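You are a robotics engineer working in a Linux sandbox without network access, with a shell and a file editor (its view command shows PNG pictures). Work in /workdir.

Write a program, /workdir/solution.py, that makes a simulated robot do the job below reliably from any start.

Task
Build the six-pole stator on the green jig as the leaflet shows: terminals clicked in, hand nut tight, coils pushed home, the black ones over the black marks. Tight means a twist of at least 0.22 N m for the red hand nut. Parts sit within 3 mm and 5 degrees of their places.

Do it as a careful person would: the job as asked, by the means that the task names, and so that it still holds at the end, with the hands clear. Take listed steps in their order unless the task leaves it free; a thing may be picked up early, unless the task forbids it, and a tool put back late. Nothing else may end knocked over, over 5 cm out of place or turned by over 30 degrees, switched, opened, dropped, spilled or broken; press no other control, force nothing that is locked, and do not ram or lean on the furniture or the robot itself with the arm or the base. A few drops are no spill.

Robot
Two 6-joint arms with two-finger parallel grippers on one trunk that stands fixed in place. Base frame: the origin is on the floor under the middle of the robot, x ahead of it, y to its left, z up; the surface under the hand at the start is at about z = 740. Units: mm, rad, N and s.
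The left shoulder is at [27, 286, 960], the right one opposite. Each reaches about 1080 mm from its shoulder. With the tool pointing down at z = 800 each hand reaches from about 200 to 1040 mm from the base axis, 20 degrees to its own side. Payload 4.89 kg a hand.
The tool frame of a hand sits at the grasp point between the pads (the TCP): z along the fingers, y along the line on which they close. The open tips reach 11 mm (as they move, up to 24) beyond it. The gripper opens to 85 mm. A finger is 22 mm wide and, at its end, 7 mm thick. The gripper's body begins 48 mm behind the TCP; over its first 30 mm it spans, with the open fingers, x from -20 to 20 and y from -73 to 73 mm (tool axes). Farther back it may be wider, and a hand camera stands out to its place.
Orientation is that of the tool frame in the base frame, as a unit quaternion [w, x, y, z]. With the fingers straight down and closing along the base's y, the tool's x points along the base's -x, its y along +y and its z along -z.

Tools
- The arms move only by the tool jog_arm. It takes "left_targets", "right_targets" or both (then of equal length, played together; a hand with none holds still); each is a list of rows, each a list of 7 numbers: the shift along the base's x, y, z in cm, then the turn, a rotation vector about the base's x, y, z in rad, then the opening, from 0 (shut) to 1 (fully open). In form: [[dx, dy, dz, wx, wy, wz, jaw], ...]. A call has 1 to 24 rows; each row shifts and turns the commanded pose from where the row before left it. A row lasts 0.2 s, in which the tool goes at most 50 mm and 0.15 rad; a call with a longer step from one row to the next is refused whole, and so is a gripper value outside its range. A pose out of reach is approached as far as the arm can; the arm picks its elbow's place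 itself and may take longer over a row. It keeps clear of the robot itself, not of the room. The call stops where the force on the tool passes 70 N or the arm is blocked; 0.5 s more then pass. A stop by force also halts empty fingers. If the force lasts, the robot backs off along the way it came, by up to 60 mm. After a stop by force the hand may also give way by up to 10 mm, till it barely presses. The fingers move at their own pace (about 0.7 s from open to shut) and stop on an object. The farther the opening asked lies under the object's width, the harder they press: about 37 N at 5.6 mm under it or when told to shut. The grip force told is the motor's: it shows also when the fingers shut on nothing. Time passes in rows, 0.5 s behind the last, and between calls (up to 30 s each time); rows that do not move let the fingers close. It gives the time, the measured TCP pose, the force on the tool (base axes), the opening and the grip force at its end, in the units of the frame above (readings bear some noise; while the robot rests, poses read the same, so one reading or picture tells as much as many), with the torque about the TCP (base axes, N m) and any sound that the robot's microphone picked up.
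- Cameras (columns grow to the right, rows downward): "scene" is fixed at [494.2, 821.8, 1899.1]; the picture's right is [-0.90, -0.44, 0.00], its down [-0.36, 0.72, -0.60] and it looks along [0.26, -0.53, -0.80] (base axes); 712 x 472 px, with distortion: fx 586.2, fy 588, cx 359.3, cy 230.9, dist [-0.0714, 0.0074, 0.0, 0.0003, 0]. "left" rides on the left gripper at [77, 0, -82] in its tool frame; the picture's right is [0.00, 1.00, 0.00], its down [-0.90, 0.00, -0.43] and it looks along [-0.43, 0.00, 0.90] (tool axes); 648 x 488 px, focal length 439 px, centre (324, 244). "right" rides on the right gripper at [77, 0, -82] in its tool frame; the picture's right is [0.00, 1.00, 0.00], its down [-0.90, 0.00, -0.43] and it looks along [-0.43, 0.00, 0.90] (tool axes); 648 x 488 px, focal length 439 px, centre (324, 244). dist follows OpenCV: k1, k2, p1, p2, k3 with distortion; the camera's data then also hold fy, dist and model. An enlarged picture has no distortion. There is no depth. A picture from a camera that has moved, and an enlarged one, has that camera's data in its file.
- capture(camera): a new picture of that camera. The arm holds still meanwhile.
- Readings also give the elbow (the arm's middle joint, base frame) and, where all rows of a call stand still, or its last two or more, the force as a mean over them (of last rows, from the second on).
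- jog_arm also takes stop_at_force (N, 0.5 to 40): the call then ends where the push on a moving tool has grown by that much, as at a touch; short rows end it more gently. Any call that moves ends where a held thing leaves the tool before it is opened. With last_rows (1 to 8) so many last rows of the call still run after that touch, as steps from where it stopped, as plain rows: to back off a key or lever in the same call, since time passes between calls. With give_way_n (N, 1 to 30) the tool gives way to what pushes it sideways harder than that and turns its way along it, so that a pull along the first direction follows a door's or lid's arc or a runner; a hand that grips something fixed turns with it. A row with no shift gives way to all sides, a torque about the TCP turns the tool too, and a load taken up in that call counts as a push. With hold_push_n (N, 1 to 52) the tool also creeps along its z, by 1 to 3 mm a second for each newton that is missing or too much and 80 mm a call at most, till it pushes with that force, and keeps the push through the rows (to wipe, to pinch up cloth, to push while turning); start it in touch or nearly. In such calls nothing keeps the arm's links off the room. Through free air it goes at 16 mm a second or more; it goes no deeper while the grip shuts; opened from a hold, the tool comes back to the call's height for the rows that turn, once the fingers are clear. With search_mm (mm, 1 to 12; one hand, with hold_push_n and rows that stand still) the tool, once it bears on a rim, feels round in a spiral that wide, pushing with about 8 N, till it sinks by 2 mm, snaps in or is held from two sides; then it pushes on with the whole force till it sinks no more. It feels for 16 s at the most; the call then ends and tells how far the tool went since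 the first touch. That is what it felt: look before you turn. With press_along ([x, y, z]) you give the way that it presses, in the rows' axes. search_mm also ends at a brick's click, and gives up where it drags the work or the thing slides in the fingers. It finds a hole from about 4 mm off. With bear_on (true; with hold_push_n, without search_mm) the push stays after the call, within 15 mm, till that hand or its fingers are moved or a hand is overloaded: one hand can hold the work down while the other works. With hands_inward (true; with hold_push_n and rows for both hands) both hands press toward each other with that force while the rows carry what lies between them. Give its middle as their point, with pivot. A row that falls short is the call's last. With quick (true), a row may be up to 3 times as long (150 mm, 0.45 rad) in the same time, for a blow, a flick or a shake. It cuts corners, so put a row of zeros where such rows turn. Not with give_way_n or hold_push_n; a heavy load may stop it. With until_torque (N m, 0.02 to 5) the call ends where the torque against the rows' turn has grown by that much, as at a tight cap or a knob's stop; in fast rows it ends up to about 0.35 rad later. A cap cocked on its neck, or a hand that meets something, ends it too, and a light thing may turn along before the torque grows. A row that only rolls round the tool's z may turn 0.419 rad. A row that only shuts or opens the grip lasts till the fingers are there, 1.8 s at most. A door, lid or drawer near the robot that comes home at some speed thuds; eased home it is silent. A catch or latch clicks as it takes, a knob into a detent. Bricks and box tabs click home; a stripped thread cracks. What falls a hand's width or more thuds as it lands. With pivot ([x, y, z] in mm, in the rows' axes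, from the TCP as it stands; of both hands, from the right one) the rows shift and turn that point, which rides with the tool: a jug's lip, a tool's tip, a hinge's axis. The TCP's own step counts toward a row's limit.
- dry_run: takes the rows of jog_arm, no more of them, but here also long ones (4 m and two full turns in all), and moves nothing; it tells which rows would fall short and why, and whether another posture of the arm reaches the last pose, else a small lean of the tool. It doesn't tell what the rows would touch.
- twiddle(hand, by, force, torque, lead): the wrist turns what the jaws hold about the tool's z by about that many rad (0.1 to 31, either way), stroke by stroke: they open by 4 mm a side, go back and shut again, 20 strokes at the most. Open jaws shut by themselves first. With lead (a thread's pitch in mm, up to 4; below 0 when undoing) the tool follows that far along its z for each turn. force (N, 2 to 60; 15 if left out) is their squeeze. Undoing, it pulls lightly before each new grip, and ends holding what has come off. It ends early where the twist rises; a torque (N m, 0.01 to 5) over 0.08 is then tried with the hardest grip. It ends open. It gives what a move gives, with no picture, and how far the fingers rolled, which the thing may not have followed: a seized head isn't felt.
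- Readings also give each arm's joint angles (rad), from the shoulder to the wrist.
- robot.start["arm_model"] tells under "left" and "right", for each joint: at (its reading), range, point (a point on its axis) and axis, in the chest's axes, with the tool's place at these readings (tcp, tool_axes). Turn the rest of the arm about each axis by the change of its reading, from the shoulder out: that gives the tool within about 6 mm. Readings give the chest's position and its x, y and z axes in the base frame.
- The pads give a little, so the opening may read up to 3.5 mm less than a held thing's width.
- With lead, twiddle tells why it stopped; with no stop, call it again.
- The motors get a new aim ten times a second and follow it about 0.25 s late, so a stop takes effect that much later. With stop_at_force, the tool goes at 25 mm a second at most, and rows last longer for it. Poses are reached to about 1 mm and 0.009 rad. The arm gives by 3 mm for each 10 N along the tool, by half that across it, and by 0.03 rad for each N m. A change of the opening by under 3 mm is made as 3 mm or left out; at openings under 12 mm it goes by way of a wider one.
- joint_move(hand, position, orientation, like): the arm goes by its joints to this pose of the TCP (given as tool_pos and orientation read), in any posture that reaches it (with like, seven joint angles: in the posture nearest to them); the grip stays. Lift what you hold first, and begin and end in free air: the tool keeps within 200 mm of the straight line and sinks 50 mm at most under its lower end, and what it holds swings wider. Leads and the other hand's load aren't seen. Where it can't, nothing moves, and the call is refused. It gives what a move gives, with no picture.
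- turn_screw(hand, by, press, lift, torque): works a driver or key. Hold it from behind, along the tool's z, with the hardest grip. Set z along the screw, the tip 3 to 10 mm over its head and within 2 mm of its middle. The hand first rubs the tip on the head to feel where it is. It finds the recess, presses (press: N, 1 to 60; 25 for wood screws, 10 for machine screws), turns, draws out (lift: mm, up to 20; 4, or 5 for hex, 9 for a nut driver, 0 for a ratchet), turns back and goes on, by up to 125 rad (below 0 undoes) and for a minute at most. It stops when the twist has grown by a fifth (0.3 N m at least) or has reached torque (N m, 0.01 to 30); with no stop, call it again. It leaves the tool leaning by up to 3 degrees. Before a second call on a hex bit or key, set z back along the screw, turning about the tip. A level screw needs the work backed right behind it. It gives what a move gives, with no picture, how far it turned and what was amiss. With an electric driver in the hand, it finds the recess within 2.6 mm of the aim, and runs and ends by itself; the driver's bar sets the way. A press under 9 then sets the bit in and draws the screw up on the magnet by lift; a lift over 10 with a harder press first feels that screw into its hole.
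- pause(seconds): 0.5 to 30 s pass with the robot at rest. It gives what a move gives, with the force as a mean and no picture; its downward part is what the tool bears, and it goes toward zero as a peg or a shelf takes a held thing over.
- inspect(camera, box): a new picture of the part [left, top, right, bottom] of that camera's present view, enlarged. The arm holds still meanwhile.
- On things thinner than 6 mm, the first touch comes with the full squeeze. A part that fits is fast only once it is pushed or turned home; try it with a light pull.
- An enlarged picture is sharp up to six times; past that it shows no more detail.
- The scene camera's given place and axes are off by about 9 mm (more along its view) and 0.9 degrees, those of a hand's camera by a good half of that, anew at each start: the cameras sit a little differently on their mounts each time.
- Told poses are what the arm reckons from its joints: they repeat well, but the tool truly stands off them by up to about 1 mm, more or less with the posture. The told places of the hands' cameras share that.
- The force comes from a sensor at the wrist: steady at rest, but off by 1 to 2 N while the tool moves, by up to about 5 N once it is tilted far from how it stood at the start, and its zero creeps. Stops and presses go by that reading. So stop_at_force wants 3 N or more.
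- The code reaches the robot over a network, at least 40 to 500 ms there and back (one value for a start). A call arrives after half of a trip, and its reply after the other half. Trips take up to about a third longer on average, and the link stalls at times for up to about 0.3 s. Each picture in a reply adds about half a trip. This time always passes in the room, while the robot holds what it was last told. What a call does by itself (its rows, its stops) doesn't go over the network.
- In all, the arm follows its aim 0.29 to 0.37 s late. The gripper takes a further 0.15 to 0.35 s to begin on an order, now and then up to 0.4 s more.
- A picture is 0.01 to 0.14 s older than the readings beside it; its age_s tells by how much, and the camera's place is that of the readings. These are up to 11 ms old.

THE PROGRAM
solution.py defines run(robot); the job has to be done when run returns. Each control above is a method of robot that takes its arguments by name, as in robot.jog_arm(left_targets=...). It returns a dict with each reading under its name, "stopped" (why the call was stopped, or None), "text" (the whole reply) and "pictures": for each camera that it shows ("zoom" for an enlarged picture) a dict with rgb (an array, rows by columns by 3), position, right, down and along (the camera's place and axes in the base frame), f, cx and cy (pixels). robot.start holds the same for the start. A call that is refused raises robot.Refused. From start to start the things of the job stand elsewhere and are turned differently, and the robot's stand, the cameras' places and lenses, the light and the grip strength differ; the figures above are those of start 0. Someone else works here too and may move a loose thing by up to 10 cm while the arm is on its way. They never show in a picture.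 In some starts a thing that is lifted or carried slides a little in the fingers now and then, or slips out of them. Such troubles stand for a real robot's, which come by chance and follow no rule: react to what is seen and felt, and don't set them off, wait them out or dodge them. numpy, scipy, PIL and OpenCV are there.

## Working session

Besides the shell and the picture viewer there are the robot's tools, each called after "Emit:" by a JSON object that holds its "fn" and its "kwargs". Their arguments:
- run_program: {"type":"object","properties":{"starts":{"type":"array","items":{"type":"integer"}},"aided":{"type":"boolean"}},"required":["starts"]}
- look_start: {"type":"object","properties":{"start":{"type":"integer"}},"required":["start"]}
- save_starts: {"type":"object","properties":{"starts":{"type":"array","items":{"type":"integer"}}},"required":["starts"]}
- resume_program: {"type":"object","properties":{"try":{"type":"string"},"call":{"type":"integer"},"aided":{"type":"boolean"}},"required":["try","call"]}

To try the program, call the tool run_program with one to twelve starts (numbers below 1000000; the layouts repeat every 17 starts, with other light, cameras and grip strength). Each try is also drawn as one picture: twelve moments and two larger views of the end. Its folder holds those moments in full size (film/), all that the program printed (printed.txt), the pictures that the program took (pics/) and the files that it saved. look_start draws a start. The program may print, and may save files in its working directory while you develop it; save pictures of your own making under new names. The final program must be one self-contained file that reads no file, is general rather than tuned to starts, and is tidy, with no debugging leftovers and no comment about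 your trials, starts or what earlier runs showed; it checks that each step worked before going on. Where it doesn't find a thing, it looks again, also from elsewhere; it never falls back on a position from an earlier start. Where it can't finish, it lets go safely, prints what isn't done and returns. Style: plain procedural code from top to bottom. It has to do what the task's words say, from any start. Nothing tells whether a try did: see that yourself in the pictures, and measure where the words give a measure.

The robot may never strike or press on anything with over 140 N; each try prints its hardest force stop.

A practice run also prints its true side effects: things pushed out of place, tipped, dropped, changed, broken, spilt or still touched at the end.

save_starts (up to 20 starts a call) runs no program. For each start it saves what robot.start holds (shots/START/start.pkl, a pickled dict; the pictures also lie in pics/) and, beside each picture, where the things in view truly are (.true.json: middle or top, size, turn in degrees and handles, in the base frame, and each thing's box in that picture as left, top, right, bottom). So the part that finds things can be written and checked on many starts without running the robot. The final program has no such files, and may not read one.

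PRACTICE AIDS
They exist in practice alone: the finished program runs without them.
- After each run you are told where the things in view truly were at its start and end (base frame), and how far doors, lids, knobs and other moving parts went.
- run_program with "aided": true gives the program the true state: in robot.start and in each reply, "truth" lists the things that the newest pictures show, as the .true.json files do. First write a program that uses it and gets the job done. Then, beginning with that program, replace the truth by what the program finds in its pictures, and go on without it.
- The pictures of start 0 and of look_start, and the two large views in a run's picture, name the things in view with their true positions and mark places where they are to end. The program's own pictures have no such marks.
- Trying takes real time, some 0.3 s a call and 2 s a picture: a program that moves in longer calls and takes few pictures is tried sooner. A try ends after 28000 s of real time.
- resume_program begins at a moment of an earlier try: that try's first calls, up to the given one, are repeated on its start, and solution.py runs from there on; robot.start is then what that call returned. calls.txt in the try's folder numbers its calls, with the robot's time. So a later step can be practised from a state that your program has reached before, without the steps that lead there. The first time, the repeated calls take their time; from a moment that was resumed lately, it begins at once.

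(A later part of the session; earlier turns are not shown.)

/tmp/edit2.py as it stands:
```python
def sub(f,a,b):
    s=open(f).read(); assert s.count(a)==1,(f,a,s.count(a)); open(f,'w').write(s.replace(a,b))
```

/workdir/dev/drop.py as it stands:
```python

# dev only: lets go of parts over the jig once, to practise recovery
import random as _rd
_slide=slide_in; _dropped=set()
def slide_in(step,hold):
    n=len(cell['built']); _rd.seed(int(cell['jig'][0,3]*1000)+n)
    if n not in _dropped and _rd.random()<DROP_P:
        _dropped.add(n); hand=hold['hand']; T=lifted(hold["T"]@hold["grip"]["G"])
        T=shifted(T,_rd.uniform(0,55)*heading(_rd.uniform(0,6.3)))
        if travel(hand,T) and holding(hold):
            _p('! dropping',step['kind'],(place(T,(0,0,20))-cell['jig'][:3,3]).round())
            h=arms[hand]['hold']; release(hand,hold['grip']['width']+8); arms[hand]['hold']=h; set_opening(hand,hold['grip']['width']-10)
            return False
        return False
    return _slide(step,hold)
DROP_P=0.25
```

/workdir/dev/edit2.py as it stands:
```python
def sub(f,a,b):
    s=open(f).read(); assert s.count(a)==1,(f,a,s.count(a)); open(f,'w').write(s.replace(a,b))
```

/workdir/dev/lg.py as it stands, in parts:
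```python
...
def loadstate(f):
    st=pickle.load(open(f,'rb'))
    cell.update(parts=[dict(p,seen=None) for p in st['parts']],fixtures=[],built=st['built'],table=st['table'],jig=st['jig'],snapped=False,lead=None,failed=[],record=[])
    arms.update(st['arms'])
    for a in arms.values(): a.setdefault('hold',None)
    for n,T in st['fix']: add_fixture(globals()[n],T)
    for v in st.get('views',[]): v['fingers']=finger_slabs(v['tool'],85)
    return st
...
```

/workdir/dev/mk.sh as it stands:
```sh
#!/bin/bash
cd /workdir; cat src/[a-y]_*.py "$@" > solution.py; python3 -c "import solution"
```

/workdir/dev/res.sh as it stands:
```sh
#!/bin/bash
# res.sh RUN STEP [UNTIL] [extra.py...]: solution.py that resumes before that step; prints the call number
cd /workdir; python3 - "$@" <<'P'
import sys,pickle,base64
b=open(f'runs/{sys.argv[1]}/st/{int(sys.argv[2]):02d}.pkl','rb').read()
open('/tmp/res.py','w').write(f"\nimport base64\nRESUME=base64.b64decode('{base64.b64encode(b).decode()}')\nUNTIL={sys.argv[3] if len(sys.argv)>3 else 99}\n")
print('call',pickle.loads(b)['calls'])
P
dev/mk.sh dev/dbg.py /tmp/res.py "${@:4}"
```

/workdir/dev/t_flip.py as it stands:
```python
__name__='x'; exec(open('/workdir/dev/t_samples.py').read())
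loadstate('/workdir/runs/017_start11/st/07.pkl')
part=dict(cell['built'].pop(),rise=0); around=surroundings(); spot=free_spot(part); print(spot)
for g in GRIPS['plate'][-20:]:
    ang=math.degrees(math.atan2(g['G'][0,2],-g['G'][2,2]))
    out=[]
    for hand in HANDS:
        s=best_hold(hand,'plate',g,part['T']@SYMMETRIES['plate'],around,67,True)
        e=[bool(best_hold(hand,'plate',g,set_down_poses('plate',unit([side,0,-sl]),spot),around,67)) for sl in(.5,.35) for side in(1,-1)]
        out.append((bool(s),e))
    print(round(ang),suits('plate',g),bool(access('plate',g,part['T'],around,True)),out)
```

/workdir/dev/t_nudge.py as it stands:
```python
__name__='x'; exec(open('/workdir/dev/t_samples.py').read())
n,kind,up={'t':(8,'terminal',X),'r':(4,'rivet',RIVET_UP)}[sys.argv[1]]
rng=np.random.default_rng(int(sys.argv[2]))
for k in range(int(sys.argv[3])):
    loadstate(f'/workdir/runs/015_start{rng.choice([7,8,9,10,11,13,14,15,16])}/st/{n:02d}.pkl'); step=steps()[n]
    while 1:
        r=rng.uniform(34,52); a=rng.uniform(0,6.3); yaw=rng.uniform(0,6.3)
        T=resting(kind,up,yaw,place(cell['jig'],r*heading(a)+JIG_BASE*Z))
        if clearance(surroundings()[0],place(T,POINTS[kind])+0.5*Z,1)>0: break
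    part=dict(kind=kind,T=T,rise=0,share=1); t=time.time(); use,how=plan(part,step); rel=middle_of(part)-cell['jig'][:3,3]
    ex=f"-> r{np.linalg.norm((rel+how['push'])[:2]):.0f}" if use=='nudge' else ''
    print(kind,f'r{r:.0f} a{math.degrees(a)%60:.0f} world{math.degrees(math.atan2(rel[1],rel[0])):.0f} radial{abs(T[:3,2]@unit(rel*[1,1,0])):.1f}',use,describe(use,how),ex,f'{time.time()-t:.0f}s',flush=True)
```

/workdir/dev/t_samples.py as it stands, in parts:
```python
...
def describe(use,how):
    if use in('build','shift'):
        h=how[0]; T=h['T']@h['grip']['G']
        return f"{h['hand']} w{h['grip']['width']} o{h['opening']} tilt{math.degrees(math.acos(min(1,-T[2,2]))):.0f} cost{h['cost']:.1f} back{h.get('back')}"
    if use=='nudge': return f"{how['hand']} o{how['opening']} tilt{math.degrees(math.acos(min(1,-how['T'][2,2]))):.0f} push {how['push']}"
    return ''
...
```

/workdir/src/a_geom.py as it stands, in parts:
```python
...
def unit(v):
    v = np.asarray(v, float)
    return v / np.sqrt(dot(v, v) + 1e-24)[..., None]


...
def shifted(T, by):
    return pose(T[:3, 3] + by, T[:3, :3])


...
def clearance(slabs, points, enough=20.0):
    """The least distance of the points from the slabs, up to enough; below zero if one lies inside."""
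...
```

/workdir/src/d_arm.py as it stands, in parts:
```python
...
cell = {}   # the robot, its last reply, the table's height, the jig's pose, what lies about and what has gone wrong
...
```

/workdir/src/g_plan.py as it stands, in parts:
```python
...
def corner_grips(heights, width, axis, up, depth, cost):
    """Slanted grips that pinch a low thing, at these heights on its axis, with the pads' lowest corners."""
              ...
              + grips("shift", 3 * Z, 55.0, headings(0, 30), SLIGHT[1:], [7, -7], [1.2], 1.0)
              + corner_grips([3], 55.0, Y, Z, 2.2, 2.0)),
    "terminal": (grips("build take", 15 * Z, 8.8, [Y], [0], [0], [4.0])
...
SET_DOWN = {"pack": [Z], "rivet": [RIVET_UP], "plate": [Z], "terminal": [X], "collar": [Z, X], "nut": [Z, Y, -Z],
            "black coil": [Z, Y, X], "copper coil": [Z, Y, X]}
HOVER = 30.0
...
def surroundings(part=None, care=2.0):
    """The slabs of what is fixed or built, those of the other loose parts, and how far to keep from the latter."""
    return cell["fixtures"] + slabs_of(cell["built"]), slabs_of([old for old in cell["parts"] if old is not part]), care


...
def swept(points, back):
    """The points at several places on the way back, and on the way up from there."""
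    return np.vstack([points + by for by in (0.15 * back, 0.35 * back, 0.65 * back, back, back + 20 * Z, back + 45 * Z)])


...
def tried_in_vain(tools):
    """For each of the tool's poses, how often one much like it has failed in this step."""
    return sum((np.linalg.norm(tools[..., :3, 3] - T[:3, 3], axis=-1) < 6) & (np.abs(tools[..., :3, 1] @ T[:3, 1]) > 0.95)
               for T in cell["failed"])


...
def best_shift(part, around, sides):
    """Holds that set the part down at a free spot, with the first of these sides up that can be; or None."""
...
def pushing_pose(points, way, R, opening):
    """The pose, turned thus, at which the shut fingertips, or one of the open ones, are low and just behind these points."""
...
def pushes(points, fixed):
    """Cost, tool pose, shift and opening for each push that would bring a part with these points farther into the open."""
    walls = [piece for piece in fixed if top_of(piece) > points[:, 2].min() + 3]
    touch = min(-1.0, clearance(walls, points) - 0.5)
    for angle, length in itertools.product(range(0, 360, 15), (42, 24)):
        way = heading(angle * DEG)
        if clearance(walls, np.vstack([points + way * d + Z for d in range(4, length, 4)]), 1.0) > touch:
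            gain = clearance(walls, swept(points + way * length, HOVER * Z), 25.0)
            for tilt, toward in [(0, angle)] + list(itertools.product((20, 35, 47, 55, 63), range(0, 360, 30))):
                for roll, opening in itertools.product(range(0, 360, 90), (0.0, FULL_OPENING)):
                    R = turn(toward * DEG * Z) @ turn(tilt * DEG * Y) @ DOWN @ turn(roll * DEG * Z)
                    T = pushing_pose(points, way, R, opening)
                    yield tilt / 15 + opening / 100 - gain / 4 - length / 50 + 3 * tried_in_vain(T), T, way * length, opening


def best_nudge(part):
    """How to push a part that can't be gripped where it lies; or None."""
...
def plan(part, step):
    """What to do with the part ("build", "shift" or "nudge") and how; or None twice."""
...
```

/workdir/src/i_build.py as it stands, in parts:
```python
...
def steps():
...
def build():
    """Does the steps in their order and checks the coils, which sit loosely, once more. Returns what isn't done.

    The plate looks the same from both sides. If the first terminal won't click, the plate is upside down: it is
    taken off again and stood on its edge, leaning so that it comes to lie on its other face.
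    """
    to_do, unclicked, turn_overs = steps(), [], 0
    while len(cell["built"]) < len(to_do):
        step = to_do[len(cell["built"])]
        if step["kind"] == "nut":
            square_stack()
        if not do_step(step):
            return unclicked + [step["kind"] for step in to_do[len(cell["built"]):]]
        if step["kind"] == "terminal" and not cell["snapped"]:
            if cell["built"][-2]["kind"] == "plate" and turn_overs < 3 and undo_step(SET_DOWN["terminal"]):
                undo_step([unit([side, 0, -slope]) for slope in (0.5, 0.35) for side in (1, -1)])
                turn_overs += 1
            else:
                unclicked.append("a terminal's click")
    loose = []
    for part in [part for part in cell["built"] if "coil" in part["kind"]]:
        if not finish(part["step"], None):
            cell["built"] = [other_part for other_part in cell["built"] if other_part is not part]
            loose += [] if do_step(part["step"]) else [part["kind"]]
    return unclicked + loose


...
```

```bash
cd /workdir && python3 - <<'E'
exec(open('/workdir/dev/edit2.py').read())
sub('src/g_plan.py','corner_grips([3], 55.0, Y, Z, 2.2, 2.0)','corner_grips([3], 55.0, X, Z, 2.0, 2.0)')
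sub('src/i_build.py','[unit([side, 0, -slope]) for slope in (0.5, 0.35) for side in (1, -1)]','[unit([0, side, -0.45]) for side in (1, -1)]')
sub('dev/t_flip.py','unit([side,0,-sl]),spot),around,67)) for sl in(.5,.35)','unit([0,side,-sl]),spot),around,67)) for sl in(.45,)')
E
cat >> dev/t_flip.py <<'E'
for s in (7,8,9,10,11,13,14,15,16):
    loadstate(f'/workdir/runs/015_start{s}/st/08.pkl')
    part=dict(cell['built'].pop(),rise=0); h1=best_shift(part,surroundings(),SET_DOWN['terminal'])
    part=dict(cell['built'].pop(),rise=0); h2=best_shift(part,surroundings(),[unit([0, side, -0.45]) for side in (1, -1)])
    print(s,cell['jig'][:2,3],h1 and describe('shift',h1),'|',h2 and describe('shift',h2),flush=True)
E
python3 dev/t_flip.py
```

```text
[539.3 -11.  741. ]
0 True True [(False, [False, False]), (True, [False, False])]
0 True True [(False, [False, False]), (False, [False, False])]
0 True True [(False, [False, False]), (True, [False, False])]
0 True True [(False, [False, False]), (False, [False, False])]
0 True True [(False, [False, False]), (True, [False, False])]
0 True True [(False, [True, False]), (False, [True, False])]
0 True True [(False, [False, False]), (True, [False, False])]
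0 True True [(False, [True, False]), (False, [True, False])]
0 True True [(False, [False, True]), (True, [False, True])]
0 True True [(False, [True, False]), (False, [True, False])]
0 True True [(True, [False, False]), (True, [False, False])]
0 True True [(True, [False, False]), (False, [False, False])]
0 True True [(True, [False, False]), (True, [False, False])]
0 True True [(True, [False, False]), (False, [False, False])]
0 True True [(True, [False, True]), (True, [False, True])]
0 True True [(False, [False, False]), (False, [False, False])]
0 True False [(False, [False, True]), (False, [False, True])]
0 True True [(False, [False, False]), (False, [False, False])]
0 True False [(False, [False, True]), (False, [False, True])]
0 True True [(False, [True, False]), (False, [True, False])]
7 [819.  200.7] left w8.8 o21.8 tilt32 cost2.5 back[ 0.  0. 30.] | left w55.0 o68.0 tilt50 cost4.2 back[ 0.  0. 30.]
8 [771.  101.4] left w8.8 o21.8 tilt32 cost2.5 back[ 0.  0. 30.] | left w55.0 o68.0 tilt50 cost4.2 back[ 0.  0. 30.]
9 [620.2 151.1] left w8.8 o21.8 tilt40 cost3.2 back[ 0.  0. 30.] | left w55.0 o68.0 tilt65 cost5.5 back[ 0.  0. 30.]
10 [819.7 148.7] left w8.8 o21.8 tilt32 cost2.7 back[ 0.  0. 30.] | left w55.0 o68.0 tilt50 cost4.2 back[ 0.  0. 30.]
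11 [719.2 199. ] left w8.8 o21.8 tilt40 cost3.2 back[ 0.  0. 30.] | left w55.0 o68.0 tilt50 cost4.2 back[ 0.  0. 30.]
13 [669.7  50.5] left w8.8 o21.8 tilt32 cost2.5 back[ 0.  0. 30.] | left w55.0 o68.0 tilt50 cost4.2 back[ 0.  0. 30.]
14 [671.   49.3] left w8.8 o21.8 tilt32 cost2.5 back[ 0.  0. 30.] | left w55.0 o68.0 tilt50 cost4.2 back[ 0.  0. 30.]
15 [771.5 150.3] left w8.8 o21.8 tilt32 cost2.5 back[ 0.  0. 30.] | left w55.0 o68.0 tilt50 cost4.2 back[ 0.  0. 30.]
16 [670.9  49. ] left w8.8 o21.8 tilt32 cost2.5 back[ 0.  0. 30.] | left w55.0 o68.0 tilt50 cost4.2 back[ 0.  0. 30.]
```

```bash
cd /workdir && dev/res.sh 017_start11 7 9
```

```text
call 238
```

Emit:
{"fn": "resume_program", "kwargs": {"try": "017_start11", "call": 238, "aided": true}}

```text
start 11: the program ran to its end; ended at 1079 s after 193 calls; force stops 0; side effects: none; picture: runs/022_start11/film.png
truly, at the start (base frame, mm): lamination pack middle [690.0, 385.0, 756.0], turned -78.0 degrees; lamination pack middle [720.0, 530.0, 756.0], turned -110.0 degrees; lamination pack middle [840.0, 445.0, 756.0], turned -82.0 degrees; copper rivet middle [604.0, 390.0, 752.0], turned -93.0 degrees; copper rivet middle [915.0, 122.0, 752.0], turned -93.0 degrees; copper rivet middle [917.0, 81.0, 752.0], turned 152.0 degrees; copper coil middle [757.0, 71.0, 754.0], turned -173.0 degrees; copper coil middle [886.0, -86.0, 754.0], turned -47.0 degrees; black coil middle [654.0, 20.0, 754.0], turned -101.0 degrees; copper coil middle [589.0, 200.0, 754.0], turned -120.0 degrees; copper coil middle [803.0, 350.0, 754.0], turned -47.0 degrees; black coil middle [639.0, -104.0, 754.0], turned 90.0 degrees; terminal plate middle [755.0, -160.0, 757.0], turned -75.0 degrees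; clamp collar middle [767.0, -82.0, 750.0], turned 91.0 degrees; brass terminal middle [721.0, -36.0, 744.0], turned 30.0 degrees; brass terminal middle [818.0, -94.0, 744.0], turned -173.0 degrees
truly, at the end (base frame, mm): lamination pack middle [720.0, 200.0, 791.0], turned -90.0 degrees; lamination pack middle [720.0, 199.0, 782.0], turned -90.0 degrees; lamination pack middle [720.0, 200.0, 787.0], turned -90.0 degrees; copper rivet middle [709.0, 218.0, 786.0], turned -134.0 degrees; copper rivet middle [709.0, 181.0, 786.0], turned -5.0 degrees; copper rivet middle [741.0, 200.0, 786.0], turned 55.0 degrees; copper coil middle [757.0, 71.0, 754.0], turned -173.0 degrees; copper coil middle [886.0, -86.0, 754.0], turned -47.0 degrees; black coil middle [654.0, 20.0, 754.0], turned -101.0 degrees; copper coil middle [589.0, 200.0, 754.0], turned -120.0 degrees; copper coil middle [803.0, 350.0, 754.0], turned -47.0 degrees; black coil middle [639.0, -104.0, 754.0], turned 90.0 degrees; terminal plate middle [721.0, 200.0, 797.0], turned -90.0 degrees; clamp collar middle [767.0, -82.0, 750.0], turned 91.0 degrees; brass terminal middle [731.0, 218.0, 804.0], turned -164.0 degrees; brass terminal middle [818.0, -94.0, 744.0], turned -173.0 degrees
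The stator is built.
```

```bash
cd /workdir && grep -v "fit\[" runs/022_start11/trace.txt | awk '/undo_step/{f++} f>=3' | head -60 | cut -c1-250; grep -c snap runs/022_start11/trace.txt
```

```text
> undo_step ([ 0.    0.91 -0.41], [ 0.   -0.91 -0.41]) t=764.4 call=304
 > best_shift t=764.4 call=304
  > best_move t=764.4 call=304
  < best_move None cpu3
  > best_move t=764.4 call=304
  < best_move (<left w55.0 o68.0 c4.2 tilt50 tool[711. 199. 817.] G[ 0.  -8.6 22.5]>, <left w55.0 o68.0 c4.5 tilt64 tool[559.  61. 768.] G[ 0.  -8.6 22.5]>) cpu3
 < best_shift (<left w55.0 o68.0 c4.2 tilt50 tool[711. 199. 817.] G[ 0.  -8.6 22.5]>, <left w55.0 o68.0 c4.5 tilt64 tool[559.  61. 768.] G[ 0.  -8.6 22.5]>) cpu6
 > pick_up <plate [719.3 199.  797.8] up[0. 0. 1.] s0.00 rise0.00> <left w55.0 o68.0 c4.2 tilt50 tool[711. 199. 817.] G[ 0.  -8.6 22.5]> t=764.4 call=304
  #307 jog_arm left {'stop_at_force': 5.0} pos[711.2, 199.5, 817.2] F[-1.6, -0.6, -3.2] M[0.06, -0.48, 0.08] open 68.9 g0.1 stop=None 
  #308 jog_arm left {} pos[711.2, 199.5, 817.2] F[-1.1, -0.4, -2.4] M[0.06, -0.38, 0.07] open 55.2 g23.0 stop=None 
  #309 jog_arm left {'stop_at_force': 15.0} pos[710.9, 199.4, 846.4] F[-1.2, -1.3, -4.4] M[0.13, -0.57, 0.14] open 55.2 g22.5 stop=None 
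 < pick_up True cpu0
 > set_down plate <left w55.0 o68.0 c4.5 tilt64 tool[559.  61. 768.] G[ 0.  -8.6 22.5]> t=783.7 call=309
  > true_grip <left w55.0 o68.0 c4.5 tilt64 tool[559.  61. 768.] G[ 0.  -8.6 22.5]> plate t=790.8 call=311
   held v18 plate 0.98 slid [ 0.1 -0.2 -0. ] [-0.3  0.1  0.3]
  < true_grip [-0.15 -8.48 22.62] r[-97.5  97.2  45.2] cpu0
  #313 jog_arm left {'stop_at_force': 4.0} pos[559.7, 60.6, 767.0] F[0.6, 0.5, -1.0] M[0.31, -0.06, -0.11] open 55.2 g22.9 stop=None 
  #314 jog_arm left {} pos[559.6, 60.6, 766.9] F[0.0, 0.6, -2.5] M[0.32, -0.05, -0.1] open 68.0 g0.1 stop=None 
 < set_down None cpu0
< undo_step True cpu7
> do_step <step plate [ 0.  0. 14.]> t=798.5 call=315
 > examine <plate [569.3  79.  768.1] up[ 0.   -0.91 -0.41] s1.01 rise0.00> t=816.2 call=322
 < examine <plate [563.5  68.4 744. ] up[-0. -0.  1.] s1.00 rise-0.07> cpu5
 > best_move t=826.6 call=327
 < best_move (<left w55.0 o68.0 c0.1 tilt0 tool[563.  68. 762.] G[ 0.   0.  21.2]>, <left w55.0 o68.0 c1.0 tilt0 tool[719. 199. 816.] G[ 0.   0.  21.2]>) cpu1
 > pick_up <plate [563.5  68.4 744. ] up[-0. -0.  1.] s1.00 rise-0.07> <left w55.0 o68.0 c0.1 tilt0 tool[563.  68. 762.] G[ 0.   0.  21.2]> t=826.6 call=327
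  #330 jog_arm left {'stop_at_force': 5.0} pos[563.6, 69.5, 762.5] F[0.4, 0.5, 0.0] M[-0.1, 0.03, -0.01] open 68.0 g0.1 stop=None 
  #331 jog_arm left {} pos[563.5, 69.5, 762.8] F[0.1, 0.2, -0.2] M[-0.09, 0.0, 0.0] open 55.2 g23.6 stop=None 
  #332 jog_arm left {'stop_at_force': 15.0} pos[563.4, 69.1, 791.9] F[1.0, 1.3, -2.1] M[-0.19, 0.12, -0.03] open 55.2 g23.4 stop=None 
 < pick_up True cpu0
 > slide_in <step plate [ 0.  0. 14.]> <left w55.0 o68.0 c1.0 tilt0 tool[719. 199. 816.] G[ 0.   0.  21.2]> t=844.7 call=332
  > line_up <step plate [ 0.  0. 14.]> <left w55.0 o68.0 c1.0 tilt0 tool[719. 199. 816.] G[ 0.   0.  21.2]> t=844.7 call=332
   > true_grip <left w55.0 o68.0 c1.0 tilt0 tool[719. 199. 816.] G[ 0.   0.  21.2]> plate t=848.8 call=333
    held v26 plate 0.91 slid [-0.3 -0.   0.8] [-0.1  0.2  4.8]
   < true_grip [-0.24 -0.25 21.98] r[-75.7 163.    0. ] cpu0
   #335 jog_arm left {'stop_at_force': 6.0} pos[720.1, 199.8, 826.4] F[-0.3, 1.0, 0.0] M[-0.16, -0.05, 0.0] open 55.2 g22.8 stop=None 
   held v27 plate 0.88 slid [ 0.   0.  -0.1] [0.  0.1 0.1]
  < line_up [719.06 199.41 816.65] r[ 61.6 168.8  -0.3] cpu1
  #337 jog_arm left {'stop_at_force': 6.0} pos[719.7, 200.0, 816.9] F[0.4, 0.0, -0.2] M[-0.02, -0.02, -0.01] open 55.2 g23.1 stop=stopped in row 12 (left hand): the force on the tool changed by as much as was asked; the commanded pose now lies on the
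 < slide_in True cpu1
 #338 jog_arm left {} pos[719.7, 200.0, 817.0] F[-0.2, 0.2, -0.5] M[-0.05, -0.05, 0.0] open 68.5 g0.1 stop=None 
 > finish <step plate [ 0.  0. 14.]> left t=860.6 call=339
  > seated_gap left <step plate [ 0.  0. 14.]> t=860.6 call=339
  < seated_gap (0.66, 0.00) cpu1
 < finish True cpu1
< do_step True cpu8
> do_step <step terminal [18. 11. 15.]> t=860.6 call=340
 > examine <terminal [539.3 -11.  746.2] up[1. 0. 0.] s1.01 rise0.00> t=875.4 call=346
 < examine <terminal [540.4  -8.9 745.4] up[1. 0. 0.] s1.00 rise0.63> cpu5
 > best_move t=889.0 call=352
 < best_move None cpu0
 > best_handover t=889.0 call=352
 < best_handover (<right w8.8 o21.8 c0.2 tilt0 tool[531.  -3. 766.] G[-20.6   0.   -1.8]>, <None w8.8 oNone c0.0 tilt45 tool[549.  25. 876.] G[ 0.   0.  35.2]>, <left w8.8 o21.8 c0.1 tilt0 tool[730. 181. 831.] G[ 0.   0.  35.2]>) cpu0
 > pick_up <terminal [540.4  -8.9 745.4] up[1. 0. 0.] s1.00 rise0.63> <right w8.8 o21.8 c0.2 tilt0 tool[531.  -3. 766.] G[-20.6   0.   -1.8]> t=889.0 call=352
  #355 jog_arm right {'stop_at_force': 5.0} pos[532.3, -1.8, 765.0] F[-0.3, 1.7, 0.1] M[-0.26, -0.05, 0.02] open 22.1 g0.0 stop=None 
  #356 jog_arm right {} pos[532.3, -1.7, 765.0] F[-0.1, 1.5, 0.5] M[-0.24, -0.04, 0.02] open 8.8 g25.0 stop=None 
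  #357 jog_arm right {'stop_at_force': 15.0} pos[532.3, -1.8, 794.9] F[-0.3, 1.7, -0.6] M[-0.26, -0.04, -0.01] open 8.8 g24.7 stop=None 
 < pick_up True cpu0
 > hand_over terminal <right w8.8 o21.8 c0.2 tilt0 tool[531.  -3. 766.] G[-20.6   0.   -1.8]> <None w8.8 oNone c0.0 tilt45 tool[549.  25. 876.] G[ 0.   0.  35.2]> <left w8.8 o21.8 c0.1 tilt0 tool[730. 181. 831.] G[ 0.   0.  35.2]> t=905.6 call=357
  > true_grip <right w8.8 o21.8 c0.2 tilt0 tool[531.  -3. 766.] G[-20.6   0.   -1.8]> terminal t=912.9 call=359
2
```

```bash
cd /workdir && (timeout 550 python3 dev/t_nudge.py t 1 16 > /tmp/nt.txt &  timeout 550 python3 dev/t_nudge.py r 2 16 > /tmp/nr.txt; wait); cat /tmp/nt.txt /tmp/nr.txt; grep -n "! plan" runs/017_start9/trace.txt | cut -c1-200 | head -8
```

```text
terminal r51 a52 world-38 radial0.9 nudge left o85.0 tilt35 push [42.  0.  0.] -> r88 35s
terminal r40 a33 world63 radial0.6 nudge left o85.0 tilt47 push [-36.4  21.    0. ] -> r59 49s
terminal r44 a10 world-80 radial1.0 nudge left o85.0 tilt35 push [-36.4 -21.    0. ] -> r70 36s
terminal r44 a59 world29 radial0.2 nudge left o85.0 tilt47 push [ 36.4 -21.    0. ] -> r75 29s
terminal r42 a48 world-42 radial1.0 nudge left o85.0 tilt35 push [12.  20.8  0. ] -> r44 59s
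terminal r38 a35 world5 radial0.1 nudge left o85.0 tilt47 push [ 0. 42.  0.] -> r59 59s
terminal r43 a54 world-96 radial0.1 nudge left o85.0 tilt47 push [ 36.4 -21.    0. ] -> r71 32s
terminal r47 a15 world105 radial1.0 shift left w8.8 o21.8 tilt65 cost5.7 back[-7.  40.2 19. ]  9s
terminal r51 a6 world96 radial0.6 shift left w19.0 o32.0 tilt43 cost4.2 back[-20.5  22.9  32.9]  11s
terminal r45 a40 world-170 radial0.9 nudge left o85.0 tilt35 push [ -0. -42.   0.] -> r67 42s
terminal r35 a11 world101 radial0.4 None   67s
terminal r45 a34 world4 radial0.5 nudge left o85.0 tilt47 push [21.  36.4  0. ] -> r77 48s
terminal r43 a32 world-178 radial0.6 nudge left o85.0 tilt35 push [ -0. -42.   0.] -> r61 68s
rivet r39 a54 world-156 radial1.0 None   58s
rivet r45 a23 world173 radial0.3 nudge left o85.0 tilt55 push [-21.   36.4   0. ] -> r78 34s
rivet r39 a57 world147 radial0.6 nudge left o85.0 tilt55 push [20.8 12.   0. ] -> r35 55s
rivet r42 a49 world139 radial0.9 nudge left o85.0 tilt47 push [-36.4 -21.    0. ] -> r68 25s
rivet r41 a8 world-22 radial0.8 None   59s
rivet r43 a22 world-128 radial0.7 nudge right o85.0 tilt47 push [-40.6  10.9   0. ] -> r71 34s
rivet r51 a50 world80 radial1.0 None   76s
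rivet r36 a38 world-52 radial0.6 nudge left o85.0 tilt35 push [12.  20.8  0. ] -> r35 49s
rivet r46 a7 world-143 radial1.0 shift left w5.0 o18.0 tilt58 cost5.4 back[-23.2 -30.3  23.8]  3s
rivet r41 a6 world96 radial0.5 nudge left o85.0 tilt47 push [36.4 21.   0. ] -> r70 22s
rivet r42 a22 world-128 radial1.0 nudge right o85.0 tilt47 push [-36.4  21.    0. ] -> r63 33s
rivet r49 a60 world90 radial0.9 shift left w9.4 o22.4 tilt50 cost4.5 back[11.8 32.4 28.9]  3s
rivet r43 a18 world-12 radial0.7 shift left w5.0 o11.0 tilt58 cost6.4 back[30.7 22.6 23.8]  5s
rivet r50 a1 world-149 radial0.3 nudge left o85.0 tilt35 push [ -0. -42.   0.] -> r81 25s
rivet r45 a36 world-174 radial0.8 shift right w5.0 o18.0 tilt65 cost5.8 back[-34.2  22.2  19. ]  8s
429: ! plan <terminal [656.1 140.9 757.2] up[ 1. -0.  0.] s1.00 rise-0.18> rel [ 36. -10. -24.] None pl/0280.pkl
679: ! plan <terminal [630.7 170.9 804.7] up[1. 0. 0.] s1.00 rise0.00> rel [11. 20. 24.] shift pl/0383.pkl
824: ! plan <terminal [656.3 140.9 757.2] up[ 1. -0.  0.] s1.00 rise0.15> rel [ 36. -10. -24.] None pl/0440.pkl
850: ! plan <terminal [655.9 140.7 757.2] up[1. 0. 0.] s1.00 rise-0.08> rel [ 36. -10. -24.] None pl/0447.pkl
876: ! plan <terminal [656.1 140.9 757.2] up[1. 0. 0.] s1.00 rise-0.01> rel [ 36. -10. -24.] None pl/0454.pkl
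902: ! plan <terminal [656.2 140.6 757.2] up[ 1.  0. -0.] s1.00 rise0.06> rel [ 36. -10. -24.] None pl/0461.pkl
928: ! plan <terminal [656.  140.7 757.2] up[ 1. -0. -0.] s1.00 rise0.26> rel [ 36. -10. -24.] None pl/0468.pkl
954: ! plan <terminal [655.9 140.8 757.2] up[ 1. -0. -0.] s1.00 rise0.02> rel [ 36. -10. -24.] None pl/0475.pkl
```

```bash
cd /workdir && python3 - <<'E'
exec(open('/workdir/dev/edit2.py').read())
f='src/g_plan.py'
sub(f,'''            for tilt, toward in [(0, angle)] + list(itertools.product((20, 35, 47, 55, 63), range(0, 360, 30))):''',
'''            for tilt, toward in [(0, angle)] + list(itertools.product((20, 35, 47, 55, 63, 69), range(0, 360, 30))):''')
sub(f,'''                    T = pushing_pose(points, way, R, opening)
                    yield tilt / 15 + opening / 100 - gain / 4 - length / 50 + 3 * tried_in_vain(T), T, way * length, opening
''','''                    T = pushing_pose(points, way, R, opening)
                    cost = tilt / 15 + opening / 100 - gain / 4 - length / 50 + 3 * tried_in_vain(T)
                    for aside in (0, 8):
                        yield cost + aside / 4, shifted(T, aside * outward), way * length, opening
''')
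sub(f,'''            gain = clearance(walls, swept(points + way * length, HOVER * Z), 25.0)
''','''            gain = clearance(walls, swept(points + way * length, HOVER * Z), 25.0)
            outward = np.cross(way, Z) * np.sign(np.cross(way, Z) @ (points.mean(0) - cell["jig"][:3, 3]))
''')
E
cat > dev/t_pl.py <<'E'
__name__='x'; exec(open('/workdir/dev/t_samples.py').read())
for f in sys.argv[1:]:
    st=loadstate(f); part=st['part']; cell['failed']=st['failed']; step=[x for x in steps()[len(cell['built']):] if x['kind']==part['kind']][0]
    t=time.time(); use,how=plan(part,step); print(f,use,describe(use,how),f'{time.time()-t:.0f}s')
E
(python3 dev/t_pl.py runs/017_start9/pl/0280.pkl; timeout 450 python3 dev/t_nudge.py t 1 11 | tail -3 ) > /tmp/nt.txt &  timeout 550 python3 dev/t_nudge.py r 2 8 > /tmp/nr.txt; wait; cat /tmp/nt.txt /tmp/nr.txt
```

```text
runs/017_start9/pl/0280.pkl nudge left o85.0 tilt35 push [ -0. -42.   0.] 55s
terminal r47 a15 world105 radial1.0 shift left w8.8 o21.8 tilt65 cost5.7 back[-7.  40.2 19. ]  10s
terminal r51 a6 world96 radial0.6 shift left w19.0 o32.0 tilt43 cost4.2 back[-20.5  22.9  32.9]  10s
terminal r45 a40 world-170 radial0.9 nudge left o85.0 tilt35 push [ -0. -42.   0.] -> r67 59s
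rivet r39 a54 world-156 radial1.0 nudge left o85.0 tilt35 push [ -0. -42.   0.] -> r68 37s
rivet r45 a23 world173 radial0.3 nudge left o85.0 tilt55 push [-21.   36.4   0. ] -> r78 40s
rivet r39 a57 world147 radial0.6 nudge left o85.0 tilt47 push [-10.9  40.6   0. ] -> r76 25s
rivet r42 a49 world139 radial0.9 nudge left o85.0 tilt47 push [-36.4 -21.    0. ] -> r68 35s
rivet r41 a8 world-22 radial0.8 nudge left o85.0 tilt47 push [20.8 12.   0. ] -> r59 66s
rivet r43 a22 world-128 radial0.7 nudge left o85.0 tilt20 push [-42.   0.   0.] -> r77 44s
rivet r51 a50 world80 radial1.0 None   164s
rivet r36 a38 world-52 radial0.6 nudge left o85.0 tilt47 push [29.7 29.7  0. ] -> r52 82s
```

```bash
cd /workdir && pgrep -af python | head; sed -n '/^def pushing_pose/,$p' src/g_plan.py; ls runs | tail -3
```

```text
def pushing_pose(points, way, R, opening):
    """The pose, turned thus, at which the shut fingertips, or one of the open ones, are low and just behind these points."""
    tips = gripper_points(opening)
    tips = tips[(tips[:, 2] > tip_reach(opening) - 16) & (tips[:, 1] > -20)] @ R.T
    rise = points[:, 2].min() + 2.0 - tips[:, 2].min()
    low = tips[tips[:, 2] + rise < max(points[:, 2].mean() + 2, points[:, 2].min() + 5)]
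    shift = (points.mean(0) - low.mean(0)) * [1, 1, 0] + rise * Z
    return pose(shift + way * ((points @ way).min() - ((low + shift) @ way).max() - 2), R)


def pushes(points, fixed):
    """Cost, tool pose, shift and opening for each push that would bring a part with these points farther into the open."""
    walls = [piece for piece in fixed if top_of(piece) > points[:, 2].min() + 3]
    touch = min(-1.0, clearance(walls, points) - 0.5)
    for angle, length in itertools.product(range(0, 360, 15), (42, 24)):
        way = heading(angle * DEG)
        if clearance(walls, np.vstack([points + way * d + Z for d in range(4, length, 4)]), 1.0) > touch:
            gain = clearance(walls, swept(points + way * length, HOVER * Z), 25.0)
            outward = np.cross(way, Z) * np.sign(np.cross(way, Z) @ (points.mean(0) - cell["jig"][:3, 3]))
            for tilt, toward in [(0, angle)] + list(itertools.product((20, 35, 47, 55, 63, 69), range(0, 360, 30))):
                for roll, opening in itertools.product(range(0, 360, 90), (0.0, FULL_OPENING)):
                    R = turn(toward * DEG * Z) @ turn(tilt * DEG * Y) @ DOWN @ turn(roll * DEG * Z)
                    T = pushing_pose(points, way, R, opening)
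                    cost = tilt / 15 + opening / 100 - gain / 4 - length / 50 + 3 * tried_in_vain(T)
                    for aside in (0, 8):
                        yield cost + aside / 4, shifted(T, aside * outward), way * length, opening


def best_nudge(part):
    """How to push a part that can't be gripped where it lies; or None."""
    around = surroundings(part, 0.0)
    for _, T, push, opening in sorted(pushes(place(part["T"], POINTS[part["kind"]][::4]), around[0]), key=lambda option: option[0]):
        hands = [hand for hand in HANDS if reachable(hand, np.array([T, shifted(T, push)])).all()]
        body, back = place(T, gripper_points(opening)), -45 * T[:3, 2]
        if (hands and all(room_among(around, body + s * push) > 0.5 for s in np.linspace(0, 1, 7))
                and all(room_among(around, swept(body + by, back)) > 0 for by in (0, push))
                and clearance(slabs_of([part]), np.vstack([body, swept(body, back)]), 1.0) > 0.3):
            return dict(hand=hands[0], T=T, push=push, opening=opening, back=back)
    return None


def plan(part, step):
    """What to do with the part ("build", "shift" or "nudge") and how; or None twice."""
    targets = release_poses(step)
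    for around in (surroundings(part), surroundings(part, -3.0)):
        holds = best_move(part, "build", targets, around) or best_handover(part, targets, around)
        if holds:
            return "build", holds
        holds = best_shift(part, around, SET_DOWN[part["kind"]])
        if holds:
            return "shift", holds
    push = best_nudge(part)
    return push and "nudge", push
020_start7
021_start11
022_start11
```

```bash
cd /workdir && mkdir -p dev/old/v5 && cp src/* dev/old/v5/ && dev/mk.sh dev/dbg.py dev/drop.py && echo ok
```

```text
ok
```

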